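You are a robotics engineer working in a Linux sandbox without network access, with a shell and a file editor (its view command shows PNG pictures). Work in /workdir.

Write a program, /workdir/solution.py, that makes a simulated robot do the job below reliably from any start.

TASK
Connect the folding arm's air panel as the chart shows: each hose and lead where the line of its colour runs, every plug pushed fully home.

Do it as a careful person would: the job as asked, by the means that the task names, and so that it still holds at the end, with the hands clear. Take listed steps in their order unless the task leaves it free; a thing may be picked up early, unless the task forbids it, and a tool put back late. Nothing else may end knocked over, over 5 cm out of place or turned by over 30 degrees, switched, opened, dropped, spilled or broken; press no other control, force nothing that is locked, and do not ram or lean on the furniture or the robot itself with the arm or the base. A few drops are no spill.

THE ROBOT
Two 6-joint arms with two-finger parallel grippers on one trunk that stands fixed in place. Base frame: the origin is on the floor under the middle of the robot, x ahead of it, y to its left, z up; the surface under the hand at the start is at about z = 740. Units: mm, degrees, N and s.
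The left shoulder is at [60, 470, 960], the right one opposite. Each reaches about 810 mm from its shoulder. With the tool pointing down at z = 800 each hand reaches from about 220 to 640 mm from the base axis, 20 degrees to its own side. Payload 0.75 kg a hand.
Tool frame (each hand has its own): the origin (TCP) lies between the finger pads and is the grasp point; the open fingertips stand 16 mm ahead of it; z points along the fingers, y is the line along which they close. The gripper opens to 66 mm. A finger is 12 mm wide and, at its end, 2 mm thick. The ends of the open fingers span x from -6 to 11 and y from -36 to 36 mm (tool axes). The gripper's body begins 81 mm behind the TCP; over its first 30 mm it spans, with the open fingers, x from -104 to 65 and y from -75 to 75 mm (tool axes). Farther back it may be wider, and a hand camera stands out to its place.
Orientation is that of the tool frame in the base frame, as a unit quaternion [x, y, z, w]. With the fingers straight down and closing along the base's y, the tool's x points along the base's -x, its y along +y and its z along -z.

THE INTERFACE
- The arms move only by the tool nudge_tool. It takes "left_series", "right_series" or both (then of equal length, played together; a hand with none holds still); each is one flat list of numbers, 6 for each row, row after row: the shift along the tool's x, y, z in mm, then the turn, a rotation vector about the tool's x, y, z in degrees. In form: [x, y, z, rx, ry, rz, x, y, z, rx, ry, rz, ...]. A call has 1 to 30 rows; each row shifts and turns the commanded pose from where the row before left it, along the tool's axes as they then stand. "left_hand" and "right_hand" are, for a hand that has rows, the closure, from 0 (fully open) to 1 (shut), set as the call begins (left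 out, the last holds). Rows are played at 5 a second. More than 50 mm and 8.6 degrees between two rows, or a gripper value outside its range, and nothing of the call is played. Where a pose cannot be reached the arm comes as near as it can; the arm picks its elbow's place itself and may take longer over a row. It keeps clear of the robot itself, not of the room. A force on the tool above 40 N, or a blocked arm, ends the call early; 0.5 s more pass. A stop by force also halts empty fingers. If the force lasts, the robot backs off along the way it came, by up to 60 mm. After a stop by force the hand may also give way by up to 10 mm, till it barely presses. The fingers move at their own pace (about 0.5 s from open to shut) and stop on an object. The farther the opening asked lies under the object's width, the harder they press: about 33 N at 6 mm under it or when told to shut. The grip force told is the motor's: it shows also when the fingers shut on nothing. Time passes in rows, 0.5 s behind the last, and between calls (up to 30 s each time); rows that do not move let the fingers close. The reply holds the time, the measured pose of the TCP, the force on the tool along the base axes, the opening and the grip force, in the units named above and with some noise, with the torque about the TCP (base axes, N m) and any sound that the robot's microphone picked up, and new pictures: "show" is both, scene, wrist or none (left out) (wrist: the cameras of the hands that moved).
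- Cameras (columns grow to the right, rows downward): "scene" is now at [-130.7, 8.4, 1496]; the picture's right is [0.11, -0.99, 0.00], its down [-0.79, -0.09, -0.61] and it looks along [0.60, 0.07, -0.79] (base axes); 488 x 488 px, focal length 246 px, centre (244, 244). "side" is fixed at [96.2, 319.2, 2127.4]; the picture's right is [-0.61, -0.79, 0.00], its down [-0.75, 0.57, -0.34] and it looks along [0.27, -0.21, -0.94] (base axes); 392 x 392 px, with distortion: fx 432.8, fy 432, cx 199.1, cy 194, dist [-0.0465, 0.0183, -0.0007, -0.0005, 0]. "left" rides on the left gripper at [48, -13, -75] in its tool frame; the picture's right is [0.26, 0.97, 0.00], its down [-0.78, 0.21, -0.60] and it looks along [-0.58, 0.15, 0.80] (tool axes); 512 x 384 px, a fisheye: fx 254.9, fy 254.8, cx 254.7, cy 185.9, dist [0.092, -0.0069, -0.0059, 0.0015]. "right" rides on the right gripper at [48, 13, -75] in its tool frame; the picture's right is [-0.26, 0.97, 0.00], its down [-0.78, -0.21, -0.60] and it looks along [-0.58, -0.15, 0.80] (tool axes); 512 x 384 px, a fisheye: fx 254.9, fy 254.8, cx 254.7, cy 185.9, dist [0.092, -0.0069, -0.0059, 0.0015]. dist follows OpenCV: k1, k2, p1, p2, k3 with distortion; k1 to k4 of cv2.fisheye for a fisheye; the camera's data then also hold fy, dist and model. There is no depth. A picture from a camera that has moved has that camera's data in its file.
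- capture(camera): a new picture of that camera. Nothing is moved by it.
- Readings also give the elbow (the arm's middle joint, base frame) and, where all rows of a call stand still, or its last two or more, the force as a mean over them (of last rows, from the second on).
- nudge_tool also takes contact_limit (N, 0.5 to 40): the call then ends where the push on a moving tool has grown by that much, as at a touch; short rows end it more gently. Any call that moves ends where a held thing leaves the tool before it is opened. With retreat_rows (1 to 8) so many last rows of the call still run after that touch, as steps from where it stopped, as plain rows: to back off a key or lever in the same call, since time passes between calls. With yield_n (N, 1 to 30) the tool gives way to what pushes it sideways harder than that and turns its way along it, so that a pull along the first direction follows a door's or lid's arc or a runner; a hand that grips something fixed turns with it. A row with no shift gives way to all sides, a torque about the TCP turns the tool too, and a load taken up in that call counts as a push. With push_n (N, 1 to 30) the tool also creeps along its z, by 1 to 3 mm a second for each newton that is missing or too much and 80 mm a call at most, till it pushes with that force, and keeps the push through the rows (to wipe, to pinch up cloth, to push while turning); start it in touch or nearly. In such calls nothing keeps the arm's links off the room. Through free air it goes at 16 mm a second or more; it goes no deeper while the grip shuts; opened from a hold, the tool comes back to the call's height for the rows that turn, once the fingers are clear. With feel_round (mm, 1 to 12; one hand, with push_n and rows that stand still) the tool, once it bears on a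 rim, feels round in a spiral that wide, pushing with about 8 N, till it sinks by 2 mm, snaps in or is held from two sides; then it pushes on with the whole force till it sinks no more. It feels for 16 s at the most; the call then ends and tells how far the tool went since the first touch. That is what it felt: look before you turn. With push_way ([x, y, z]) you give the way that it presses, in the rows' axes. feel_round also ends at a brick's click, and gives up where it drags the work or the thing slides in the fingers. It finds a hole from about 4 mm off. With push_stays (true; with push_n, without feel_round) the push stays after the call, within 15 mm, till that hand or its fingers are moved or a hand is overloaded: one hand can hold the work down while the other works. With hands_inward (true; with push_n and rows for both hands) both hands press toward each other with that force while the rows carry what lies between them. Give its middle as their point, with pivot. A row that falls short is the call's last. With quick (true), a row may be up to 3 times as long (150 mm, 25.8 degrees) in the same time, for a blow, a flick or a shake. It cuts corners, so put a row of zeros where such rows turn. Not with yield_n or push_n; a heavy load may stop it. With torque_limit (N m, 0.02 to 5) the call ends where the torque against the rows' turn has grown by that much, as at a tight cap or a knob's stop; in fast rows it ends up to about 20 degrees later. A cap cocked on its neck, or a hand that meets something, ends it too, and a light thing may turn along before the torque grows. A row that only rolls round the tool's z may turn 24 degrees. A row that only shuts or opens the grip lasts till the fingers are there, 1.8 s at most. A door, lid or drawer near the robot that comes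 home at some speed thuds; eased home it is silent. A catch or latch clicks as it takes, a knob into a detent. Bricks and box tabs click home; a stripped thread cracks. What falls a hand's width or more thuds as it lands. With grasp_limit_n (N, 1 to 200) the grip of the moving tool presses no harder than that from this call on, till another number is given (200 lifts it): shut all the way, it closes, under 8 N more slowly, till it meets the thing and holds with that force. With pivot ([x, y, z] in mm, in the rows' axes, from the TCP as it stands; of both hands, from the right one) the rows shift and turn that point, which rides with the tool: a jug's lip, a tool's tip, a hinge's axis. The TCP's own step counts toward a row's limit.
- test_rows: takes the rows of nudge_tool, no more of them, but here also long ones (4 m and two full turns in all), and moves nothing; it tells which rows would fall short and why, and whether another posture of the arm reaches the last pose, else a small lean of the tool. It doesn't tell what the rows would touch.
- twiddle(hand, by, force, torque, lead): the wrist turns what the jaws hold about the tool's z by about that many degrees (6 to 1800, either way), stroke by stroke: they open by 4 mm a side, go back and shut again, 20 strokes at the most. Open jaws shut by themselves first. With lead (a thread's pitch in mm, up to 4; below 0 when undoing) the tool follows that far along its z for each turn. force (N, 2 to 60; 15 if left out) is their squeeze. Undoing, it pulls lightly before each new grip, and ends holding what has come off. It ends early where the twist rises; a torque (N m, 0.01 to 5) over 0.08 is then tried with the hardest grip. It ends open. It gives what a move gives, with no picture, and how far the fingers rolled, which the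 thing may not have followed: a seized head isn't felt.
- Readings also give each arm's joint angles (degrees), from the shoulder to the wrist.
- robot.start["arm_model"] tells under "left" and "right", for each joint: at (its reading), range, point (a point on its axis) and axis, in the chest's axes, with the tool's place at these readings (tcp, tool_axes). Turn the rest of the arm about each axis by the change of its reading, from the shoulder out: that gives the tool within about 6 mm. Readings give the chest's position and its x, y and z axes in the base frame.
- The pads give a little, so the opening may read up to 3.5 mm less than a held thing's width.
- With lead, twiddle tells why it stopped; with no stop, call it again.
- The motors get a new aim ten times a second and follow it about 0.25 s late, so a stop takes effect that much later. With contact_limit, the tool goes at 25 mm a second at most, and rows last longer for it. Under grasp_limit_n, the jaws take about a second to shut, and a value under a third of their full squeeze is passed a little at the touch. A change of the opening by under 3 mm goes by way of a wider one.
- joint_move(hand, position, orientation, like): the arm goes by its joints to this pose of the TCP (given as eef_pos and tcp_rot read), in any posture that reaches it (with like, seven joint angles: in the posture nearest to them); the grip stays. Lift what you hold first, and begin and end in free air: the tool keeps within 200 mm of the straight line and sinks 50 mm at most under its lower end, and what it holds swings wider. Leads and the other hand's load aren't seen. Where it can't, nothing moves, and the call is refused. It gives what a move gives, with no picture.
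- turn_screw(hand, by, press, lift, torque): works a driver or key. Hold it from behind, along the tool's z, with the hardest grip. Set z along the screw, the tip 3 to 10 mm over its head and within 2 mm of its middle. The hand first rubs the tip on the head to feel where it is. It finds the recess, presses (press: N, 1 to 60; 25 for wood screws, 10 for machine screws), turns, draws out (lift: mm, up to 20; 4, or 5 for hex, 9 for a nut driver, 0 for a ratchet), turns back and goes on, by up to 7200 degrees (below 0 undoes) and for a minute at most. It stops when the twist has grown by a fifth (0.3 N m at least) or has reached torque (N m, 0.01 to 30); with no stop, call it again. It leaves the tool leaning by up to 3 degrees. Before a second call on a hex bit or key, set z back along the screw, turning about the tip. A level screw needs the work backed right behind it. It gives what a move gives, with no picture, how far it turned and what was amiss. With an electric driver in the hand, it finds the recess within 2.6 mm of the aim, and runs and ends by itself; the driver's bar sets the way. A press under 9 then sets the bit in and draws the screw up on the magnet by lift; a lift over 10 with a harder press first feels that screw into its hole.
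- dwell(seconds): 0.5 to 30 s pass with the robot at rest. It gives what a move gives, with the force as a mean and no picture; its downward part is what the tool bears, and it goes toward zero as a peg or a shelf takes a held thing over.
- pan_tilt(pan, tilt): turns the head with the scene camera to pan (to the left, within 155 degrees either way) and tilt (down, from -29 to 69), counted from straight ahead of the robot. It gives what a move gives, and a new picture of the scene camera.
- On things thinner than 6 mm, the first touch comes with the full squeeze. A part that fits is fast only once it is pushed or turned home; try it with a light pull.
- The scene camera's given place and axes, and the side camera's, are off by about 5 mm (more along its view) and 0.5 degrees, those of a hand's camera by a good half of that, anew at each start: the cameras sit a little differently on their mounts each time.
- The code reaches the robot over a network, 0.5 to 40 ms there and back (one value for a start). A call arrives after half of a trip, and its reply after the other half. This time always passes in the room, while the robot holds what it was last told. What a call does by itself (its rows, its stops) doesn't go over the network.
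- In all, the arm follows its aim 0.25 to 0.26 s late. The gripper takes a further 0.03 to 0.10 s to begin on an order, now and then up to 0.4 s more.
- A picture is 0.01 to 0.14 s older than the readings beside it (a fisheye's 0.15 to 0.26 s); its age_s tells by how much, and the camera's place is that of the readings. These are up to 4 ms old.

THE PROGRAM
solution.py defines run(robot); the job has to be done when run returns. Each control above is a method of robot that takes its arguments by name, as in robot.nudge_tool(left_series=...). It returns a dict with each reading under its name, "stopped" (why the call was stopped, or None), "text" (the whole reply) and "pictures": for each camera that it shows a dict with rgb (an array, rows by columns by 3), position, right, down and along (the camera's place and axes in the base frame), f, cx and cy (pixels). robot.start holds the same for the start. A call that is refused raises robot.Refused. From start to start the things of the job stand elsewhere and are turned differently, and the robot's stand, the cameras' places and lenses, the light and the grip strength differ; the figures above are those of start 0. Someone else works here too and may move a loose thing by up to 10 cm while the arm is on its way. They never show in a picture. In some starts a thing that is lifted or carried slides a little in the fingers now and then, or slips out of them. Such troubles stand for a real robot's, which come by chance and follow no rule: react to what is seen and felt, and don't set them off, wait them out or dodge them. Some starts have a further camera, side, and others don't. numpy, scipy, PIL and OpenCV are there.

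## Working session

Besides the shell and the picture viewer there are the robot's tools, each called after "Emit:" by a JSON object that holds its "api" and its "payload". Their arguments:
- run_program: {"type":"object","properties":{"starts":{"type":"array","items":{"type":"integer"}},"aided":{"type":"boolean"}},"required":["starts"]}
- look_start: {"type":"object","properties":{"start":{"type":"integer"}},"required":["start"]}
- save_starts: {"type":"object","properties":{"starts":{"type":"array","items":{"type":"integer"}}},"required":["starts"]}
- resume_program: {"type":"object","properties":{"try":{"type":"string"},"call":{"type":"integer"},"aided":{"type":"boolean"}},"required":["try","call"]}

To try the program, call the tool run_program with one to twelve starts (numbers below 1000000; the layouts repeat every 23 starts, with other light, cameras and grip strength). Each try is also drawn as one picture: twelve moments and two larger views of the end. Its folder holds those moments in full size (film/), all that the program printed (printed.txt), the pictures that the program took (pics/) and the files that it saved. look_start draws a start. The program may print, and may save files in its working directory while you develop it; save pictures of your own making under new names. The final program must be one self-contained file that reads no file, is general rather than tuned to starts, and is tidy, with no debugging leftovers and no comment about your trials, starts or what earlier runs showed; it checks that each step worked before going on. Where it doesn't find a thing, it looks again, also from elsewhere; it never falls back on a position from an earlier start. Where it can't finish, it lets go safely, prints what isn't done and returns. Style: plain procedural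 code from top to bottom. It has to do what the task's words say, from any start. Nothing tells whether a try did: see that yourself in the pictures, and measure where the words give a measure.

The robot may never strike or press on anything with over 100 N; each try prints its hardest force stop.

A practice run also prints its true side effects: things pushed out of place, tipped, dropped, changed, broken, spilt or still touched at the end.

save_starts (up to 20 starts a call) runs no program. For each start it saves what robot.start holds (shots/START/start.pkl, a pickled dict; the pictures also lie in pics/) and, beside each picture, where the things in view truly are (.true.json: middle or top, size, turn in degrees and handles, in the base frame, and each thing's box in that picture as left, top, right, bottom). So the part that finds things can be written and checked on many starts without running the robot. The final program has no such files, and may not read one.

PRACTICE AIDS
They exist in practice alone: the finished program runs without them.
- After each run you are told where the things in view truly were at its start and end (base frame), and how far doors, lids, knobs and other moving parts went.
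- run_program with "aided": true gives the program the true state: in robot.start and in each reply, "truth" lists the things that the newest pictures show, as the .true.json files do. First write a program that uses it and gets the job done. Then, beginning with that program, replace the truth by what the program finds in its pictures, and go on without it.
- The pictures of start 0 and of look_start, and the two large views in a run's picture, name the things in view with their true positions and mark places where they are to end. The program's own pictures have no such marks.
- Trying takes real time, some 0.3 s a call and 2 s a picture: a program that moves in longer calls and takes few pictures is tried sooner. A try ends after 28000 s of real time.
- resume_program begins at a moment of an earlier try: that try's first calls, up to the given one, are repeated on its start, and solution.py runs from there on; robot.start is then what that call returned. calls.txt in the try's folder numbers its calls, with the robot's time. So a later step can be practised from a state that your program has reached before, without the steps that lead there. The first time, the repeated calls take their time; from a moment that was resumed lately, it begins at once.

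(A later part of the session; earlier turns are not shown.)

View /workdir/v/m0.png

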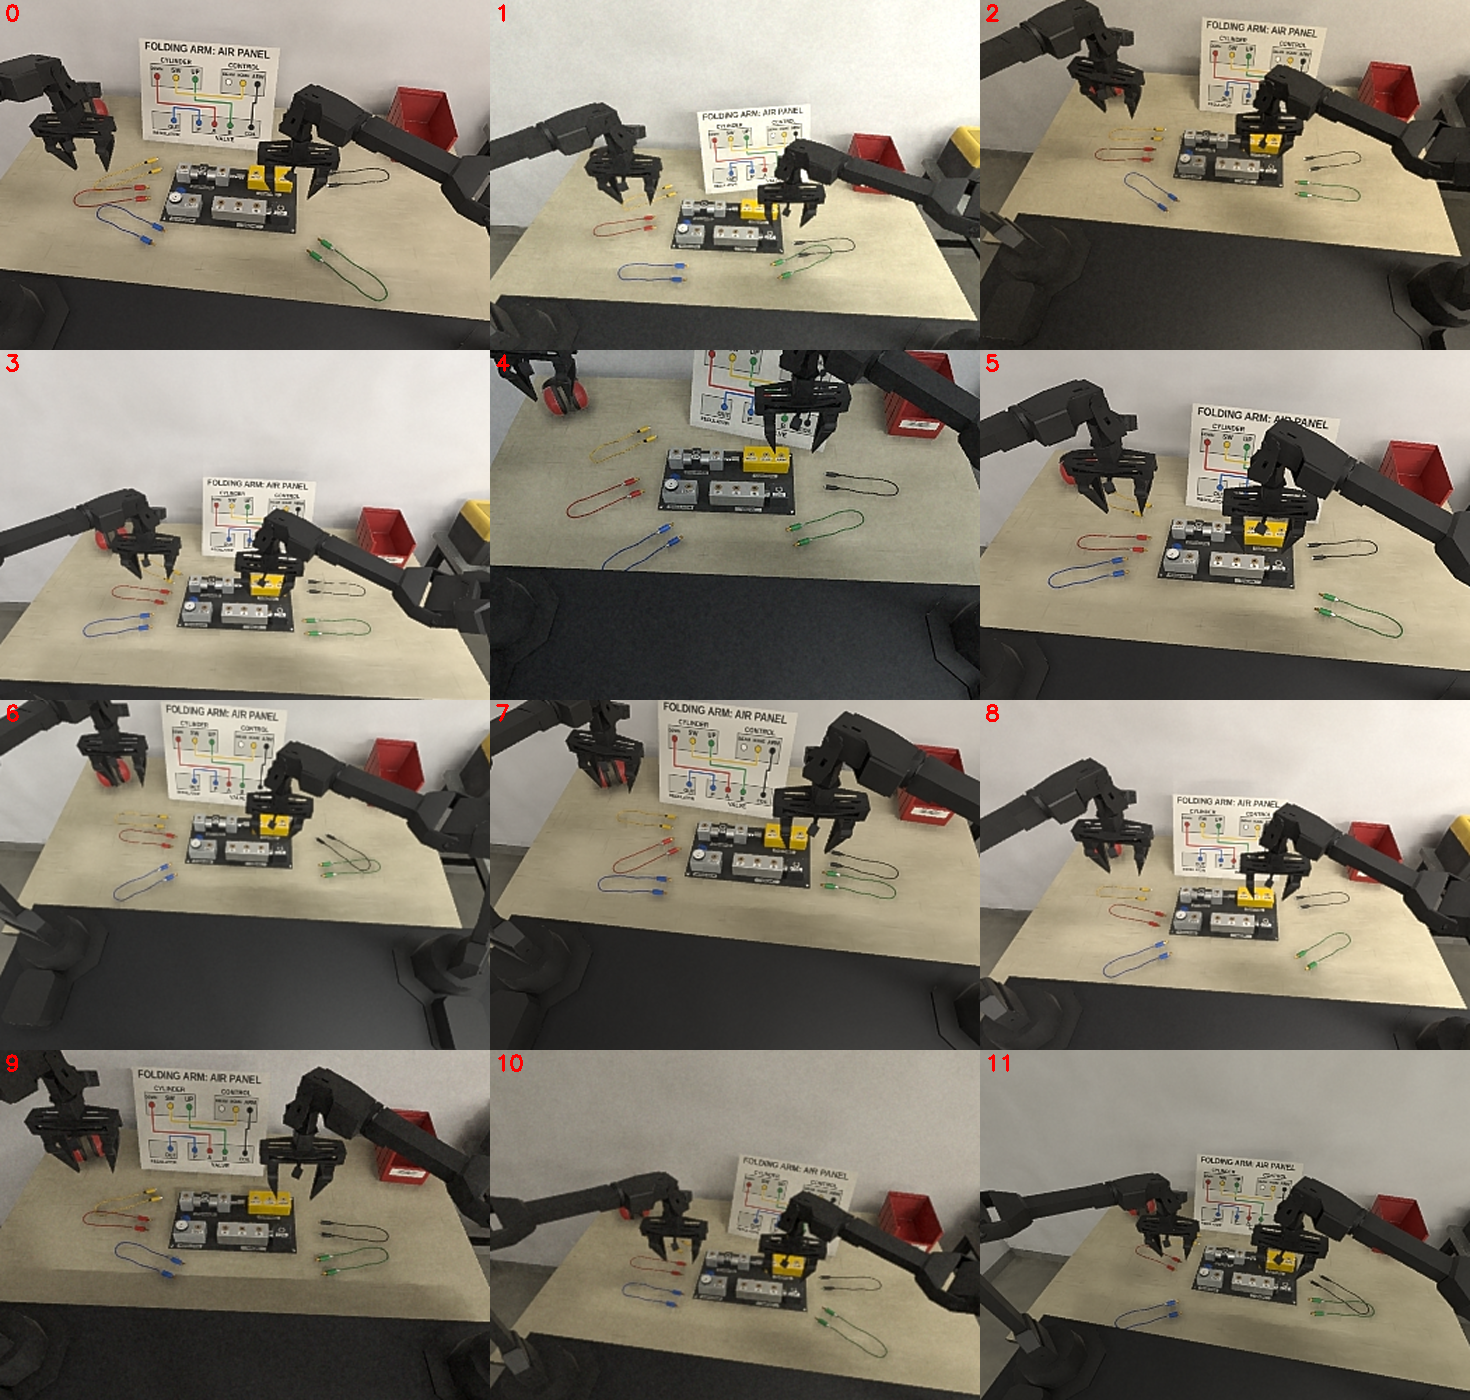

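View /workdir/v/m1.png

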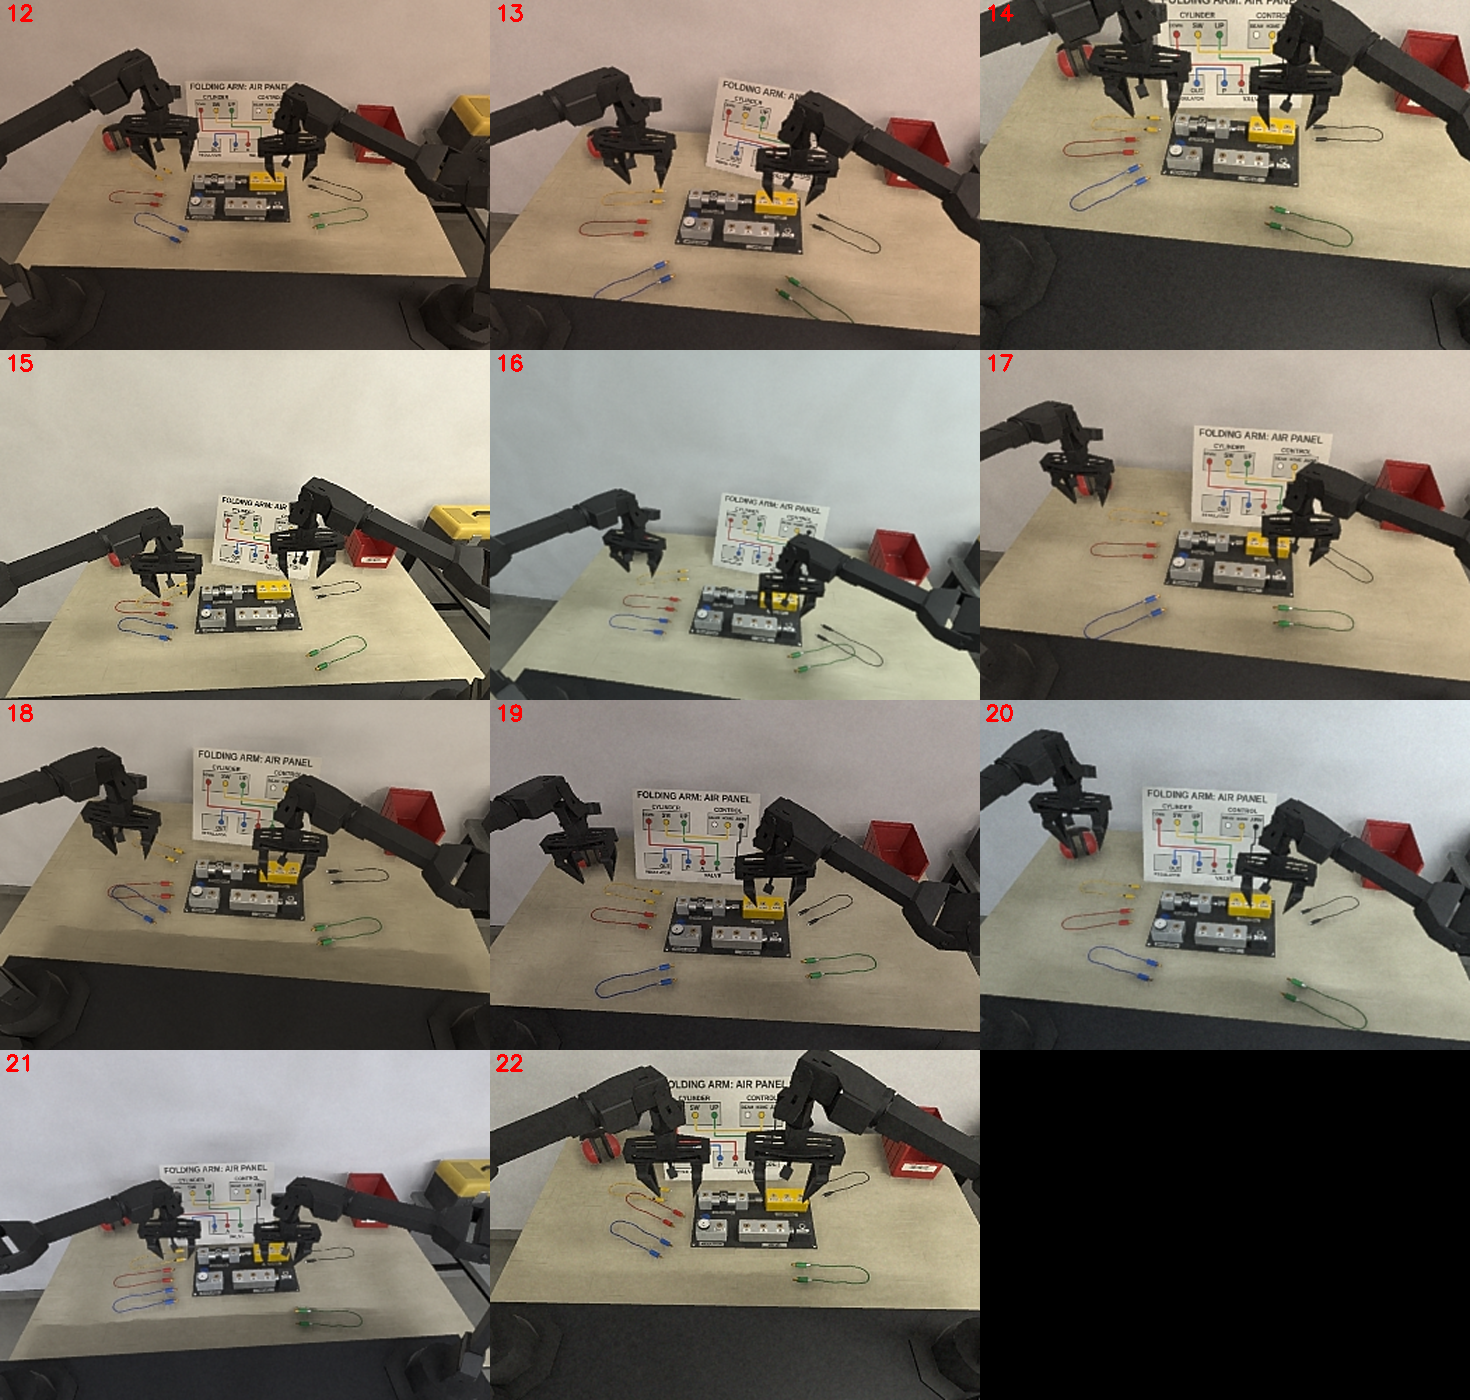

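```bash
cd /workdir; python3 -c "
import cv2, numpy as np
im=cv2.imread('shots/9/pics/000_scene.png')
c=cv2.resize(im[95:260,120:360],None,fx=6,fy=6,interpolation=cv2.INTER_CUBIC)
cv2.imwrite('v/a.png',c)
ims=[]
for i in [0,4,9,14,19,22]:
  for c in ['left','right']:
    im=cv2.imread(f'shots/{i}/pics/000_{c}.png'); ims.append(im)
cv2.imwrite('v/b.png',np.vstack([np.hstack(ims[r*3:r*3+3]) for r in range(4)]))
"; python3 - <<'E'
import json,pickle
for i in range(24):
    T={}
    for c in ['scene','left','right','side']:
        try: t=json.load(open(f'/workdir/shots/{i}/pics/000_{c}.true.json'))
        except: continue
        for x in t['things']: T[(x['name'],tuple(x['centre']))]=x
    s=pickle.load(open(f'/workdir/shots/{i}/start.pkl','rb'))
    print(i,list(s['pictures']),s['pictures']['scene']['position'],s['pictures']['scene']['f'],s['pictures']['left']['f'],s['chest position'],s['arm_model']['left']['point'][1], s['left_eef_pos'], s['right_eef_pos'])
    print('   ',[(k[0].split()[0],[int(a) for a in k[1]],v.get('yaw')) for k,v in sorted(T.items()) if 'plug' in k[0]], set(k[0] for k in T if 'hose' not in k[0] and 'lead' not in k[0]))
E
```

```text
0 ['scene', 'right', 'left', 'side'] [-130.7    8.4 1496. ] 246.4 254.9 [-0.1, -0.1, 959.9] [60.0, 470.0, 0.0] [359.7, 372.5, 994.2] [351.2, -42.6, 969.5]
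    [('black', [594, -192, 746], 24.0), ('black', [640, -179, 746], 32.0), ('blue', [339, 300, 747], 150.0), ('blue', [383, 281, 747], 149.0), ('green', [342, -133, 747], -32.0), ('green', [381, -162, 747], -27.0), ('red', [476, 354, 747], -168.0), ('red', [517, 370, 747], -170.0), ('yellow', [591, 344, 746], 34.0), ('yellow', [633, 370, 746], 35.0)] set()
1 ['scene', 'right', 'left', 'side'] [-125.6    4.8 1502.9] 201.3 254.9 [-0.0, -0.0, 960.0] [60.0, 470.0, 0.0] [332.4, 254.8, 1045.3] [339.9, -98.5, 970.8]
    [('black', [405, -195, 746], 18.0), ('black', [452, -186, 746], 32.0), ('blue', [294, 188, 747], 175.0), ('blue', [341, 189, 747], 176.0), ('green', [326, -134, 747], 27.0), ('green', [370, -114, 747], 46.0), ('red', [486, 326, 747], 21.0), ('red', [533, 337, 747], 22.0), ('yellow', [661, 281, 746], 167.0), ('yellow', [702, 305, 746], 137.0)] set()
2 ['scene', 'right', 'left', 'side'] [-139.4    7.4 1486.1] 198.3 254.9 [0.0, 0.2, 960.0] [60.0, 470.0, 0.0] [364.1, 309.6, 1049.9] [350.1, -49.3, 969.9]
    [('black', [497, -242, 746], 27.0), ('black', [542, -226, 746], 35.0), ('blue', [286, 242, 747], 143.0), ('blue', [327, 217, 747], 144.0), ('green', [385, -197, 747], 4.0), ('green', [433, -198, 747], 9.0), ('red', [472, 339, 747], 11.0), ('red', [520, 342, 747], 13.0), ('yellow', [575, 323, 746], 142.0), ('yellow', [623, 327, 746], 112.0)] set()
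3 ['scene', 'right', 'left', 'side'] [-121.7    3.8 1509.5] 208.8 254.9 [-0.1, -0.0, 960.0] [60.0, 470.0, 0.0] [377.6, 242.4, 1010.8] [351.6, -37.6, 990.7]
    [('black', [576, -214, 746], 6.0), ('black', [624, -215, 746], 14.0), ('blue', [398, 334, 747], -174.0), ('blue', [445, 343, 747], -174.0), ('green', [403, -191, 747], 8.0), ('green', [451, -187, 747], 13.0), ('red', [501, 311, 747], -1.0), ('red', [549, 304, 747], 0.0), ('yellow', [603, 304, 746], 110.0), ('yellow', [646, 281, 746], 80.0)] set()
4 ['scene', 'right', 'left', 'side'] [-141.1    3.4 1484.1] 244.9 254.9 [0.1, -0.0, 960.0] [60.0, 470.0, 0.0] [433.6, 378.4, 1064.8] [344.5, -80.5, 1039.0]
    [('black', [502, -237, 746], 3.0), ('black', [550, -241, 746], 11.0), ('blue', [308, 175, 747], -149.0), ('blue', [347, 204, 747], -148.0), ('green', [321, -151, 747], 27.0), ('green', [365, -132, 747], 33.0), ('red', [457, 300, 747], 37.0), ('red', [499, 324, 747], 38.0), ('yellow', [670, 295, 746], 171.0), ('yellow', [710, 322, 746], 141.0)] set()
5 ['scene', 'right', 'left', 'side'] [-129.1    7.8 1498.1] 248.4 254.9 [-0.1, -0.1, 959.8] [60.0, 470.0, 0.0] [342.0, 241.1, 1060.1] [288.8, -26.8, 1040.0]
    [('black', [519, -205, 746], 21.0), ('black', [566, -193, 746], 29.0), ('blue', [408, 338, 747], -166.0), ('blue', [453, 354, 747], -166.0), ('green', [341, -206, 747], -13.0), ('green', [387, -221, 747], -8.0), ('red', [498, 306, 747], 9.0), ('red', [546, 307, 747], 10.0), ('yellow', [644, 345, 746], 117.0), ('yellow', [689, 328, 746], 88.0)] set()
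6 ['scene', 'right', 'left', 'side'] [-143.7    3.5 1481.8] 189.0 254.9 [-0.1, 0.2, 960.2] [60.0, 470.0, 0.0] [457.7, 335.0, 1019.8] [349.2, -56.9, 969.7]
    [('black', [533, -236, 746], -38.0), ('black', [554, -274, 746], -31.0), ('blue', [345, 272, 747], -153.0), ('blue', [385, 298, 747], -152.0), ('green', [387, -253, 747], 15.0), ('green', [430, -247, 748], -119.0), ('red', [476, 310, 747], -1.0), ('red', [523, 303, 747], 1.0), ('yellow', [566, 350, 746], 132.0), ('yellow', [614, 346, 746], 103.0)] {'chart'}
7 ['scene', 'right', 'left', 'side'] [-138.4    8.6 1487.1] 225.2 254.9 [-0.1, -0.0, 960.2] [60.0, 470.0, 0.0] [451.4, 366.7, 1016.2] [281.3, -72.6, 1053.7]
    [('black', [501, -209, 746], -4.0), ('black', [548, -214, 746], 89.0), ('blue', [340, 295, 747], 176.0), ('blue', [387, 296, 747], 179.0), ('green', [419, -189, 747], 0.0), ('green', [465, -195, 747], 4.0), ('red', [497, 287, 747], 41.0), ('red', [536, 316, 747], 41.0), ('yellow', [597, 332, 746], 131.0), ('yellow', [645, 328, 746], 102.0)] {'chart'}
8 ['scene', 'right', 'left', 'side'] [-128.4    6.4 1498.9] 198.2 254.9 [-0.1, 0.1, 960.2] [60.0, 470.0, 0.0] [326.4, 262.5, 1101.7] [347.0, -69.9, 1028.9]
    [('black', [564, -236, 746], 23.0), ('black', [610, -223, 746], 31.0), ('blue', [321, 229, 747], -157.0), ('blue', [363, 252, 747], -157.0), ('green', [321, -230, 747], 40.0), ('green', [360, -202, 747], 45.0), ('red', [443, 294, 747], -6.0), ('red', [489, 282, 747], -5.0), ('yellow', [559, 367, 746], 134.0), ('yellow', [607, 365, 746], 104.0)] set()
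9 ['scene', 'right', 'left', 'side'] [-134.5    2.3 1490.9] 229.7 254.9 [0.1, -0.1, 959.9] [60.0, 470.0, 0.0] [362.8, 310.5, 1075.5] [345.8, -77.1, 1036.1]
    [('black', [477, -224, 746], 4.0), ('black', [525, -228, 746], 12.0), ('blue', [318, 219, 747], 152.0), ('blue', [362, 201, 747], 153.0), ('green', [346, -223, 747], 22.0), ('green', [392, -208, 747], 27.0), ('red', [472, 327, 747], 167.0), ('red', [512, 327, 747], 169.0), ('yellow', [599, 306, 746], -158.0), ('yellow', [633, 330, 746], -157.0)] set()
10 ['scene', 'right', 'left', 'side'] [-125.6   12.1 1503.8] 205.6 254.9 [0.1, -0.0, 959.9] [60.0, 470.0, 0.0] [351.7, 226.4, 996.0] [351.4, -37.8, 970.3]
    [('black', [512, -206, 746], 16.0), ('black', [559, -199, 746], 24.0), ('blue', [372, 294, 747], 167.0), ('blue', [420, 287, 747], 167.0), ('green', [375, -178, 747], -27.0), ('green', [416, -203, 747], -21.0), ('red', [502, 316, 747], 2.0), ('red', [550, 310, 747], 3.0), ('yellow', [614, 335, 746], 115.0), ('yellow', [659, 317, 746], 86.0)] set()
11 ['scene', 'right', 'left', 'side'] [-127.7   14.9 1501.5] 187.6 254.9 [0.0, -0.0, 960.0] [60.0, 470.0, 0.0] [341.2, 241.9, 993.0] [286.8, -41.1, 1043.2]
    [('black', [512, -197, 746], -21.0), ('black', [544, -233, 746], 146.0), ('blue', [294, 261, 747], -159.0), ('blue', [336, 282, 747], -158.0), ('green', [386, -204, 747], 11.0), ('green', [438, -197, 747], 3.0), ('red', [487, 335, 747], 32.0), ('red', [531, 327, 747], -18.0), ('yellow', [634, 286, 746], 18.0), ('yellow', [683, 283, 746], 164.0)] set()
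12 ['scene', 'right', 'left', 'side'] [-130.7    2.3 1495.4] 190.8 254.9 [-0.0, 0.2, 960.1] [60.0, 470.0, 0.0] [303.2, 182.9, 1100.7] [344.3, -81.8, 1027.2]
    [('black', [575, -229, 746], -14.0), ('black', [620, -247, 746], -6.0), ('blue', [323, 251, 747], 149.0), ('blue', [367, 231, 747], 150.0), ('green', [390, -233, 747], 19.0), ('green', [436, -221, 747], 24.0), ('red', [471, 353, 747], 1.0), ('red', [518, 348, 747], 3.0), ('yellow', [604, 367, 746], 105.0), ('yellow', [645, 341, 746], 75.0)] set()
13 ['scene', 'right', 'left', 'side'] [-126.8    8.  1501.4] 229.9 254.9 [0.1, -0.2, 959.9] [60.0, 470.0, 0.0] [343.1, 239.3, 1055.7] [348.0, -63.7, 1024.6]
    [('black', [510, -180, 746], -19.0), ('black', [553, -202, 746], -11.0), ('blue', [290, 229, 747], -153.0), ('blue', [330, 255, 747], -152.0), ('green', [275, -81, 747], -28.0), ('green', [316, -106, 747], -23.0), ('red', [430, 345, 747], 12.0), ('red', [478, 349, 747], 14.0), ('yellow', [567, 327, 746], 146.0), ('yellow', [614, 333, 746], 116.0)] set()
14 ['scene', 'right', 'left', 'side'] [-138.     7.5 1487.5] 248.9 254.9 [-0.1, 0.2, 959.9] [60.0, 470.0, 0.0] [305.0, 181.3, 1070.2] [348.6, -63.0, 1025.1]
    [('black', [580, -197, 746], 15.0), ('black', [628, -191, 746], 23.0), ('blue', [379, 279, 747], -149.0), ('blue', [417, 308, 747], -148.0), ('green', [281, -76, 747], -8.0), ('green', [328, -86, 747], -2.0), ('red', [471, 336, 747], 16.0), ('red', [519, 342, 747], 17.0), ('yellow', [564, 291, 746], 140.0), ('yellow', [612, 293, 746], 111.0)] set()
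15 ['scene', 'right', 'left', 'side'] [-120.3   -4.  1512.1] 187.9 254.9 [0.2, 0.1, 960.0] [60.0, 470.0, 0.0] [324.0, 143.5, 1041.3] [315.6, -160.3, 1098.4]
    [('black', [554, -337, 746], 20.0), ('black', [601, -327, 746], 28.0), ('blue', [391, 234, 747], 157.0), ('blue', [437, 220, 747], 158.0), ('green', [271, -267, 747], 25.0), ('green', [316, -249, 747], 31.0), ('red', [493, 261, 747], 6.0), ('red', [540, 253, 747], 1.0), ('yellow', [600, 189, 746], -157.0), ('yellow', [644, 208, 746], -158.0)] set()
16 ['scene', 'right', 'left', 'side'] [-120.8   12.9 1512.9] 200.9 254.9 [-0.2, -0.0, 959.8] [60.0, 470.0, 0.0] [384.9, 326.7, 1031.2] [349.2, -56.2, 970.0]
    [('black', [450, -198, 746], -18.0), ('black', [493, -220, 746], -3.0), ('blue', [394, 331, 747], 171.0), ('blue', [442, 329, 747], 172.0), ('green', [329, -131, 747], -157.0), ('green', [373, -112, 747], -157.0), ('red', [495, 325, 747], 7.0), ('red', [543, 324, 747], 8.0), ('yellow', [655, 322, 746], 153.0), ('yellow', [701, 335, 746], 123.0)] set()
17 ['scene', 'right', 'left', 'side'] [-128.3    9.2 1499.3] 233.8 254.9 [0.0, 0.1, 959.9] [60.0, 470.0, 0.0] [448.2, 391.5, 1002.1] [342.6, -88.7, 971.4]
    [('black', [588, -202, 746], -28.0), ('black', [627, -230, 746], -20.0), ('blue', [313, 229, 747], -153.0), ('blue', [353, 255, 747], -152.0), ('green', [319, -105, 747], 6.0), ('green', [367, -103, 747], 11.0), ('red', [504, 304, 747], 10.0), ('red', [552, 306, 747], 12.0), ('yellow', [654, 308, 746], 134.0), ('yellow', [702, 305, 746], 104.0)] set()
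18 ['scene', 'right', 'left', 'side'] [-131.5    7.2 1494.9] 217.8 254.9 [-0.1, 0.1, 959.9] [60.0, 470.0, 0.0] [364.1, 299.5, 1021.5] [351.3, -42.1, 994.1]
    [('black', [571, -244, 746], 18.0), ('black', [618, -235, 746], 26.0), ('blue', [369, 330, 747], -27.0), ('blue', [410, 296, 747], -28.0), ('green', [336, -191, 747], 24.0), ('green', [382, -175, 747], 29.0), ('red', [462, 300, 748], -171.0), ('red', [514, 314, 747], 8.0), ('yellow', [629, 321, 746], 113.0), ('yellow', [672, 302, 746], 84.0)] set()
19 ['scene', 'right', 'left', 'side'] [-126.1    4.4 1501.9] 229.4 254.9 [-0.1, -0.0, 960.1] [60.0, 470.0, 0.0] [410.3, 344.0, 1026.0] [349.8, -55.4, 1032.5]
    [('black', [546, -212, 746], 42.0), ('black', [586, -185, 746], 50.0), ('blue', [308, 203, 747], -168.0), ('blue', [353, 217, 747], -168.0), ('green', [351, -196, 747], 16.0), ('green', [398, -186, 747], 21.0), ('red', [497, 313, 747], -1.0), ('red', [544, 306, 747], 0.0), ('yellow', [602, 317, 746], 123.0), ('yellow', [649, 305, 746], 93.0)] set()
20 ['scene', 'right', 'left', 'side'] [-126.4    8.7 1502. ] 234.7 254.9 [-0.0, 0.0, 959.9] [60.0, 470.0, 0.0] [433.9, 369.4, 1075.0] [352.0, -38.7, 1014.0]
    [('black', [549, -205, 746], 39.0), ('black', [590, -180, 746], 47.0), ('blue', [305, 261, 747], 159.0), ('blue', [352, 249, 747], 160.0), ('green', [287, -120, 747], -18.0), ('green', [331, -138, 747], -13.0), ('red', [486, 368, 747], 21.0), ('red', [532, 379, 747], 22.0), ('yellow', [597, 383, 746], 132.0), ('yellow', [645, 379, 746], 102.0)] set()
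21 ['scene', 'right', 'left', 'side'] [-126.6   -4.4 1501.3] 194.3 254.9 [-0.1, 0.0, 960.1] [60.0, 470.0, 0.0] [390.3, 149.3, 971.9] [326.7, -136.8, 1004.0]
    [('black', [542, -300, 746], 14.0), ('black', [589, -295, 746], 22.0), ('blue', [390, 205, 747], -178.0), ('blue', [438, 212, 747], -177.0), ('green', [280, -220, 747], -1.0), ('green', [328, -224, 747], 5.0), ('red', [482, 227, 747], 12.0), ('red', [529, 231, 747], 14.0), ('yellow', [580, 190, 746], 147.0), ('yellow', [627, 198, 746], 117.0)] {'chart'}
22 ['scene', 'right', 'left', 'side'] [-1.3490e+02  1.2000e+00  1.4904e+03] 225.9 254.9 [-0.0, 0.0, 960.1] [60.0, 470.0, 0.0] [332.2, 124.5, 1038.4] [278.1, -82.5, 1086.1]
    [('black', [628, -294, 746], 34.0), ('black', [671, -273, 746], 42.0), ('blue', [378, 232, 747], 143.0), ('blue', [419, 208, 747], 144.0), ('green', [300, -178, 747], 3.0), ('green', [348, -179, 747], 9.0), ('red', [493, 210, 747], 146.0), ('red', [534, 184, 747], 143.0), ('yellow', [592, 249, 746], 122.0), ('yellow', [639, 239, 746], 99.0)] set()
23 ['scene', 'right', 'left', 'side'] [-128.4    6.8 1499. ] 186.3 254.9 [0.0, -0.1, 959.9] [60.0, 470.0, 0.0] [400.4, 405.3, 1020.4] [350.8, -49.3, 1015.2]
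    [('black', [594, -192, 746], 24.0), ('black', [641, -179, 746], 32.0), ('blue', [338, 300, 747], 150.0), ('blue', [383, 281, 747], 149.0), ('green', [342, -133, 747], -32.0), ('green', [381, -162, 747], -27.0), ('red', [476, 354, 747], -168.0), ('red', [517, 370, 747], -170.0), ('yellow', [591, 344, 746], 34.0), ('yellow', [633, 370, 746], 35.0)] set()
```

View /workdir/v/a.png

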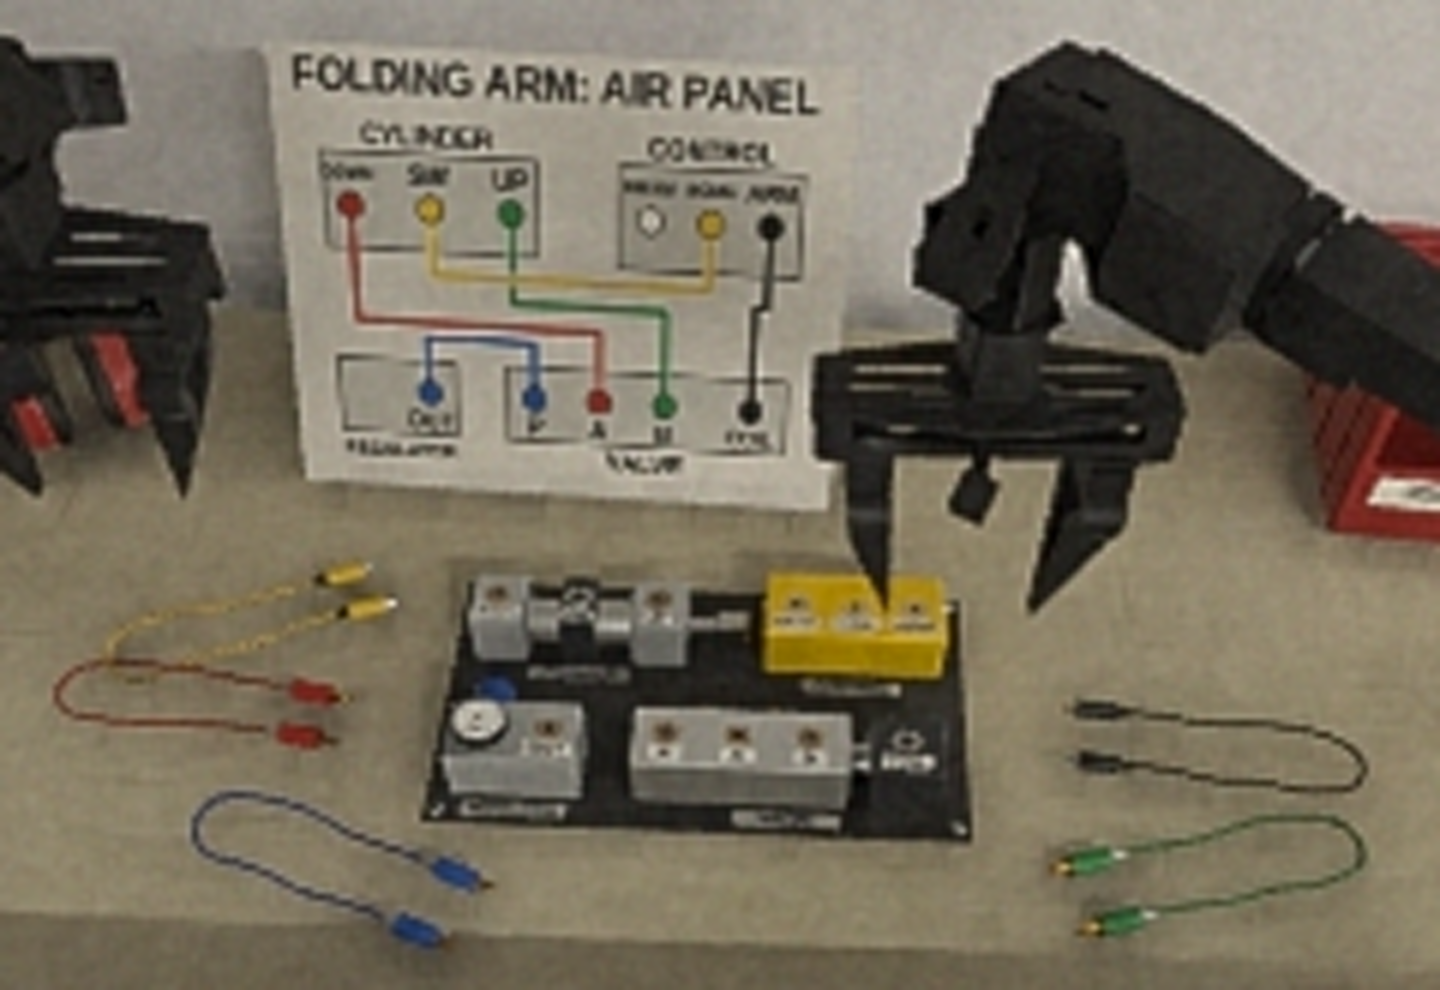

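View /workdir/v/b.png

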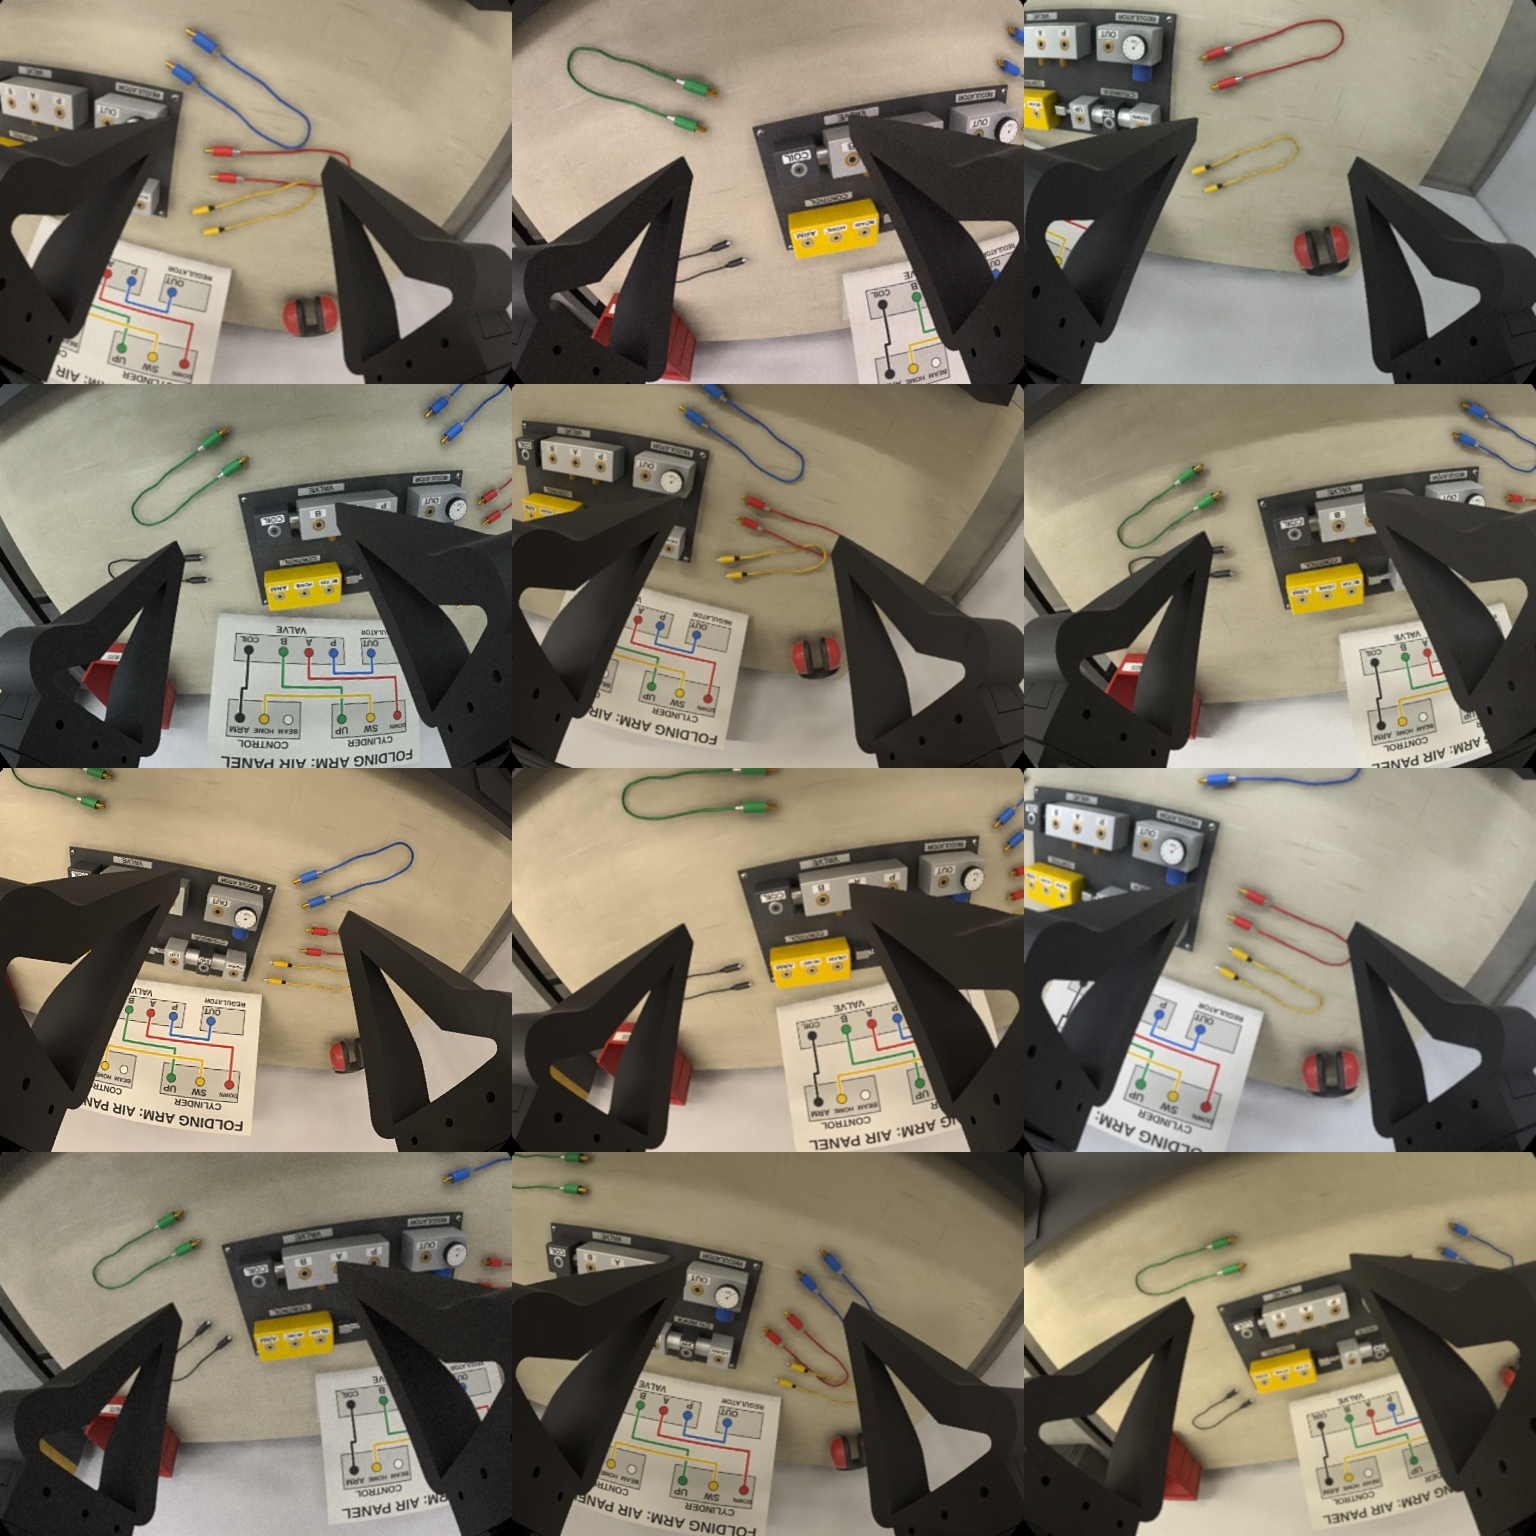

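```bash
mkdir -p /workdir/dev && cd /workdir && cat > dev/exlib.py <<'E'
import numpy as np, pickle, time
from scipy.spatial.transform import Rotation as Rot
np.set_printoptions(precision=1, suppress=True, linewidth=160)
LOG=[]
class Rec:
    def __init__(s, robot):
        s.r=robot; s.start=robot.start; s.Refused=robot.Refused; s.last=robot.start
        LOG.append(('start',{},robot.start))
    def __getattr__(s,name):
        def f(**kw):
            out=getattr(s.r,name)(**kw)
            LOG.append((name,kw,out))
            if 'left_eef_pos' in out: s.last=out
            return out
        return f
def save(): pickle.dump(LOG,open('log.pkl','wb'))
def pose(r,side): return np.array(r[side+'_eef_pos'],float), Rot.from_quat(r[side+'_tcp_rot']).as_matrix()
def toolR(yaw,tilt,flip=False):
    """z leans by tilt toward heading yaw; camera below unless flip"""
    R=Rot.from_euler('ZY',[yaw,180-tilt],degrees=True).as_matrix()
    return R@np.diag([-1,-1,1]) if flip else R
CMD={}
def rows_to(p0,R0,p1,R1,step=35,turn=7.5):
    rv=Rot.from_matrix(R0.T@R1).as_rotvec()
    n=max(1,int(np.ceil(max(np.linalg.norm(p1-p0)/step,np.degrees(np.linalg.norm(rv))/turn))))
    rows=[]
    for i in range(n):
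        Ri=R0@Rot.from_rotvec(rv*i/n).as_matrix()
        rows.append(list(Ri.T@(p1-p0)/n)+list(np.degrees(rv/n)))
    return rows
def go(rb,side,p,R=None,step=35,hand=None,show=None,still=1,**kw):
    if side not in CMD: CMD[side]=pose(rb.last,side)
    p0,R0=CMD[side]; p=np.array(p,float); R=R0 if R is None else R
    rows=rows_to(p0,R0,p,R,step)+[[0]*6]*still
    while rows:
        a={side+'_series':[float(v) for r in rows[:30] for v in r]}; rows=rows[30:]
        if hand is not None: a[side+'_hand']=hand
        if show and not rows: a['show']=show
        out=rb.nudge_tool(**a,**kw)
    CMD[side]=(p,R)
    q,Q=pose(out,side)
    print(len(LOG)-1,side,'cmd',p,'err',q-p,Rot.from_matrix(Q@R.T).as_rotvec(degrees=True),'F',out[side+'_contact_force'],'q',out[side+'_joint angles'],out['stopped'],'t',out['t'])
    return out
E
cat > dev/ex1.py <<'E'
def run(robot):
    rb=Rec(robot); t0=time.time()
    try:
        o=rb.nudge_tool(right_series=[0]*12); print(o['text']); print(o.keys())
        o=rb.nudge_tool(right_series=[0]*12); print(o['right_eef_pos'])
        o=rb.nudge_tool(right_series=[0]*12); print(o['right_eef_pos'])
        for (x,y,z,yaw,tilt) in [(480,-30,950,0,0),(480,40,930,0,0),(500,60,900,30,0),(540,0,880,30,-15),(520,-50,850,30,0),(500,0,850,30,-20),(560,-40,850,30,-20),(560,60,860,40,0),(450,60,860,40,0),(450,0,860,40,20),(400,-60,860,40,30)]:
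            go(rb,'right',[x,y,z],toolR(yaw,tilt)); o=rb.capture(camera='right')
        print(o.keys(), o['text']); print(o.get('truth'))
        go(rb,'right',[370,-140,860],toolR(60,0)); rb.capture(camera='right')
        go(rb,'right',[370,-140,800],toolR(60,-20)); rb.capture(camera='right')
        go(rb,'right',[400,-140,900],toolR(30,0))
        go(rb,'right',[600,-185,800],toolR(30,0)); rb.capture(camera='right')
        go(rb,'right',[400,-140,950],toolR(30,0))
        for (x,y,z,yaw,tilt) in [(480,200,930,0,0),(500,120,900,-30,0),(560,150,860,-30,-15),(500,140,850,-30,-20),(560,80,860,-40,0),(450,100,860,-40,0),(450,200,860,-60,20)]:
            go(rb,'left',[x,y,z],toolR(yaw,tilt)); o=rb.capture(camera='left')
        go(rb,'left',[620,355,800],toolR(-10,0)); rb.capture(camera='left')
        go(rb,'left',[500,360,800],toolR(-10,0)); rb.capture(camera='left')
        go(rb,'left',[400,100,950],toolR(-90,0))
        go(rb,'right',[400,-80,960],toolR(90,45)); rb.capture(camera='right')
        go(rb,'left',[400,100,950],toolR(0,0)); rb.capture(camera='right'); rb.capture(camera='scene'); rb.capture(camera='side')
        print('real',time.time()-t0)
    finally: save()
E
cat dev/exlib.py dev/ex1.py > solution.py
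```

```text
(no output)
```

Emit:
{"api": "run_program", "payload": {"starts": [0], "aided": true}}

```text
start 0: the program ran to its end; ended at 48 s after 58 calls; force stops 0; side effects: none; picture: runs/003_start0/film.png
truly, at the start (base frame, mm): blue hose middle [403.0, 392.0, 743.0]; blue hose plug middle [339.0, 300.0, 747.0], turned 150.0 degrees; blue hose plug middle [383.0, 281.0, 747.0], turned 149.0 degrees; red hose middle [471.0, 469.0, 746.0]; red hose plug middle [476.0, 354.0, 747.0], turned -168.0 degrees; red hose plug middle [517.0, 370.0, 747.0], turned -170.0 degrees; green hose middle [297.0, -237.0, 743.0]; green hose plug middle [342.0, -133.0, 747.0], turned -32.0 degrees; green hose plug middle [381.0, -162.0, 747.0], turned -27.0 degrees; black lead middle [647.0, -289.0, 743.0]; black lead plug middle [594.0, -192.0, 746.0], turned 24.0 degrees; black lead plug middle [640.0, -179.0, 746.0], turned 32.0 degrees; yellow lead middle [550.0, 445.0, 745.0]; yellow lead plug middle [591.0, 344.0, 746.0], turned 34.0 degrees; yellow lead plug middle [633.0, 370.0, 746.0], turned 35.0 degrees
truly, at the end (base frame, mm): blue hose middle [403.0, 392.0, 743.0]; blue hose plug middle [339.0, 300.0, 747.0], turned 150.0 degrees; blue hose plug middle [383.0, 281.0, 747.0], turned 149.0 degrees; red hose middle [471.0, 469.0, 746.0]; red hose plug middle [476.0, 354.0, 747.0], turned -168.0 degrees; red hose plug middle [517.0, 370.0, 747.0], turned -170.0 degrees; green hose middle [297.0, -237.0, 743.0]; green hose plug middle [342.0, -133.0, 747.0], turned -32.0 degrees; green hose plug middle [381.0, -162.0, 747.0], turned -27.0 degrees; black lead middle [647.0, -289.0, 743.0]; black lead plug middle [594.0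, -192.0, 746.0], turned 24.0 degrees; black lead plug middle [640.0, -179.0, 746.0], turned 32.0 degrees; yellow lead middle [550.0, 445.0, 745.0]; yellow lead plug middle [591.0, 344.0, 746.0], turned 34.0 degrees; yellow lead plug middle [633.0, 370.0, 746.0], turned 35.0 degrees
18.7   57.2] [ -0.8   1.1 -27.2] F [1.8, 5.1, -1.4] q [62.2, 5.3, 0.0, 111.8, 1.0, 64.0, 28.9] None t 17.9
28 right cmd [ 370. -140.  800.] err [-152.5  -21.9   63.8] [  0.1   0.8 -26.8] F [-4.6, -5.1, -0.2] q [57.8, 20.3, 0.0, 104.2, 9.3, 74.2, 20.4] None t 19.3
30 right cmd [ 400. -140.  900.] err [-153.3  -34.3   56.5] [ -1.3   1.8 -27.2] F [4.0, 4.4, 0.5] q [57.0, 2.7, 0.0, 106.9, 1.4, 72.2, 53.8] None t 21.0
31 right cmd [ 600. -185.  800.] err [-202.1 -119.1   58.1] [ -0.3   2.1 -27. ] F [-4.8, -3.1, 0.7] q [25.6, 15.7, 0.0, 109.9, 1.3, 56.1, 21.8] None t 23.1
33 right cmd [ 400. -140.  950.] err [-152.3  -35.4   52.7] [ -1.6   2.  -27. ] F [0.4, -0.6, -3.9] q [56.7, 0.5, 0.0, 100.5, 1.4, 81.2, 53.4] None t 25.5
34 left cmd [480. 200. 930.] err [ 1.6  1.6 -0.2] [-0.   0.   0.1] F [-7.6, 5.5, -0.9] q [32.5, 31.0, 0.0, 70.0, 0.1, 79.1, 32.5] None t 27.6
36 left cmd [500. 120. 900.] err [ 3.   1.8 -0.8] [0.5 0.1 0.5] F [-10.4, 8.2, -1.5] q [38.3, 48.9, 0.0, 43.7, -0.4, 87.8, 8.7] None t 29.1
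38 left cmd [560. 150. 860.] err [-38.3 -19.1  24.7] [-4.3 -8.4  0.1] F [-5.8, 4.7, -0.4] q [36.2, 64.6, 0.0, 16.2, 0.2, 105.0, 6.4] None t 30.2
40 left cmd [500. 140. 850.] err [-34.3 -17.5   0.2] [-3.2 -7.5  0.1] F [11.5, -9.2, -1.7] q [40.1, 54.2, 0.0, 43.8, 1.2, 94.0, 10.3] None t 31.4
42 left cmd [560.  80. 860.] err [-38.3 -15.2  31.9] [-4.2 -8.2  0.6] F [-10.7, 9.9, -1.6] q [42.1, 56.8, 0.0, 30.4, -2.4, 83.9, 2.6] None t 32.7
44 left cmd [450. 100. 860.] err [-37.  -15.8  -3.3] [-3.  -7.2  0.2] F [6.3, -6.5, -1.4] q [48.9, 35.2, 0.0, 77.6, -4.1, 60.3, 10.8] None t 34.2
46 left cmd [450. 200. 860.] err [-38.6 -18.9  -4. ] [-3.5 -7.4 -0.1] F [6.0, -4.4, -2.5] q [36.6, 16.1, 0.0, 115.2, 16.5, 23.1, -38.1] None t 35.8
48 left cmd [620. 355. 800.] err [-32.7 -25.   19.1] [-4.9 -8.3 -0.4] F [-8.2, 1.9, 0.9] q [13.9, 41.4, 0.0, 74.2, 3.4, 55.3, 1.8] None t 38.1
50 left cmd [500. 360. 800.] err [-29.9 -21.4  -9.2] [-4.3 -6.9 -0.2] F [6.9, -1.5, -3.3] q [16.8, 27.2, 0.0, 107.4, 3.4, 37.6, 4.0] None t 39.7
52 left cmd [400. 100. 950.] err [-49.5  -9.7   4.3] [-4.5 -8.8  0.4] F [-4.8, 7.2, -1.4] q [54.5, 19.5, 0.0, 84.4, -4.9, 67.4, -33.6] None t 42.6
53 right cmd [400. -80. 960.] err [-124.   -38.9   55.3] [ -1.1   1.8 -26.9] F [3.0, 5.4, 1.9] q [55.3, -12.2, 0.0, 122.8, 14.2, 26.9, -17.4] None t 45.3
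55 left cmd [400. 100. 950.] err [-50.5 -10.3   4.7] [-4.2 -8.8 -0. ] F [-2.2, 2.5, -0.8] q [54.7, 19.6, 0.0, 84.2, -5.0, 67.8, 56.1] None t 48.5
real 55.401591777801514
```

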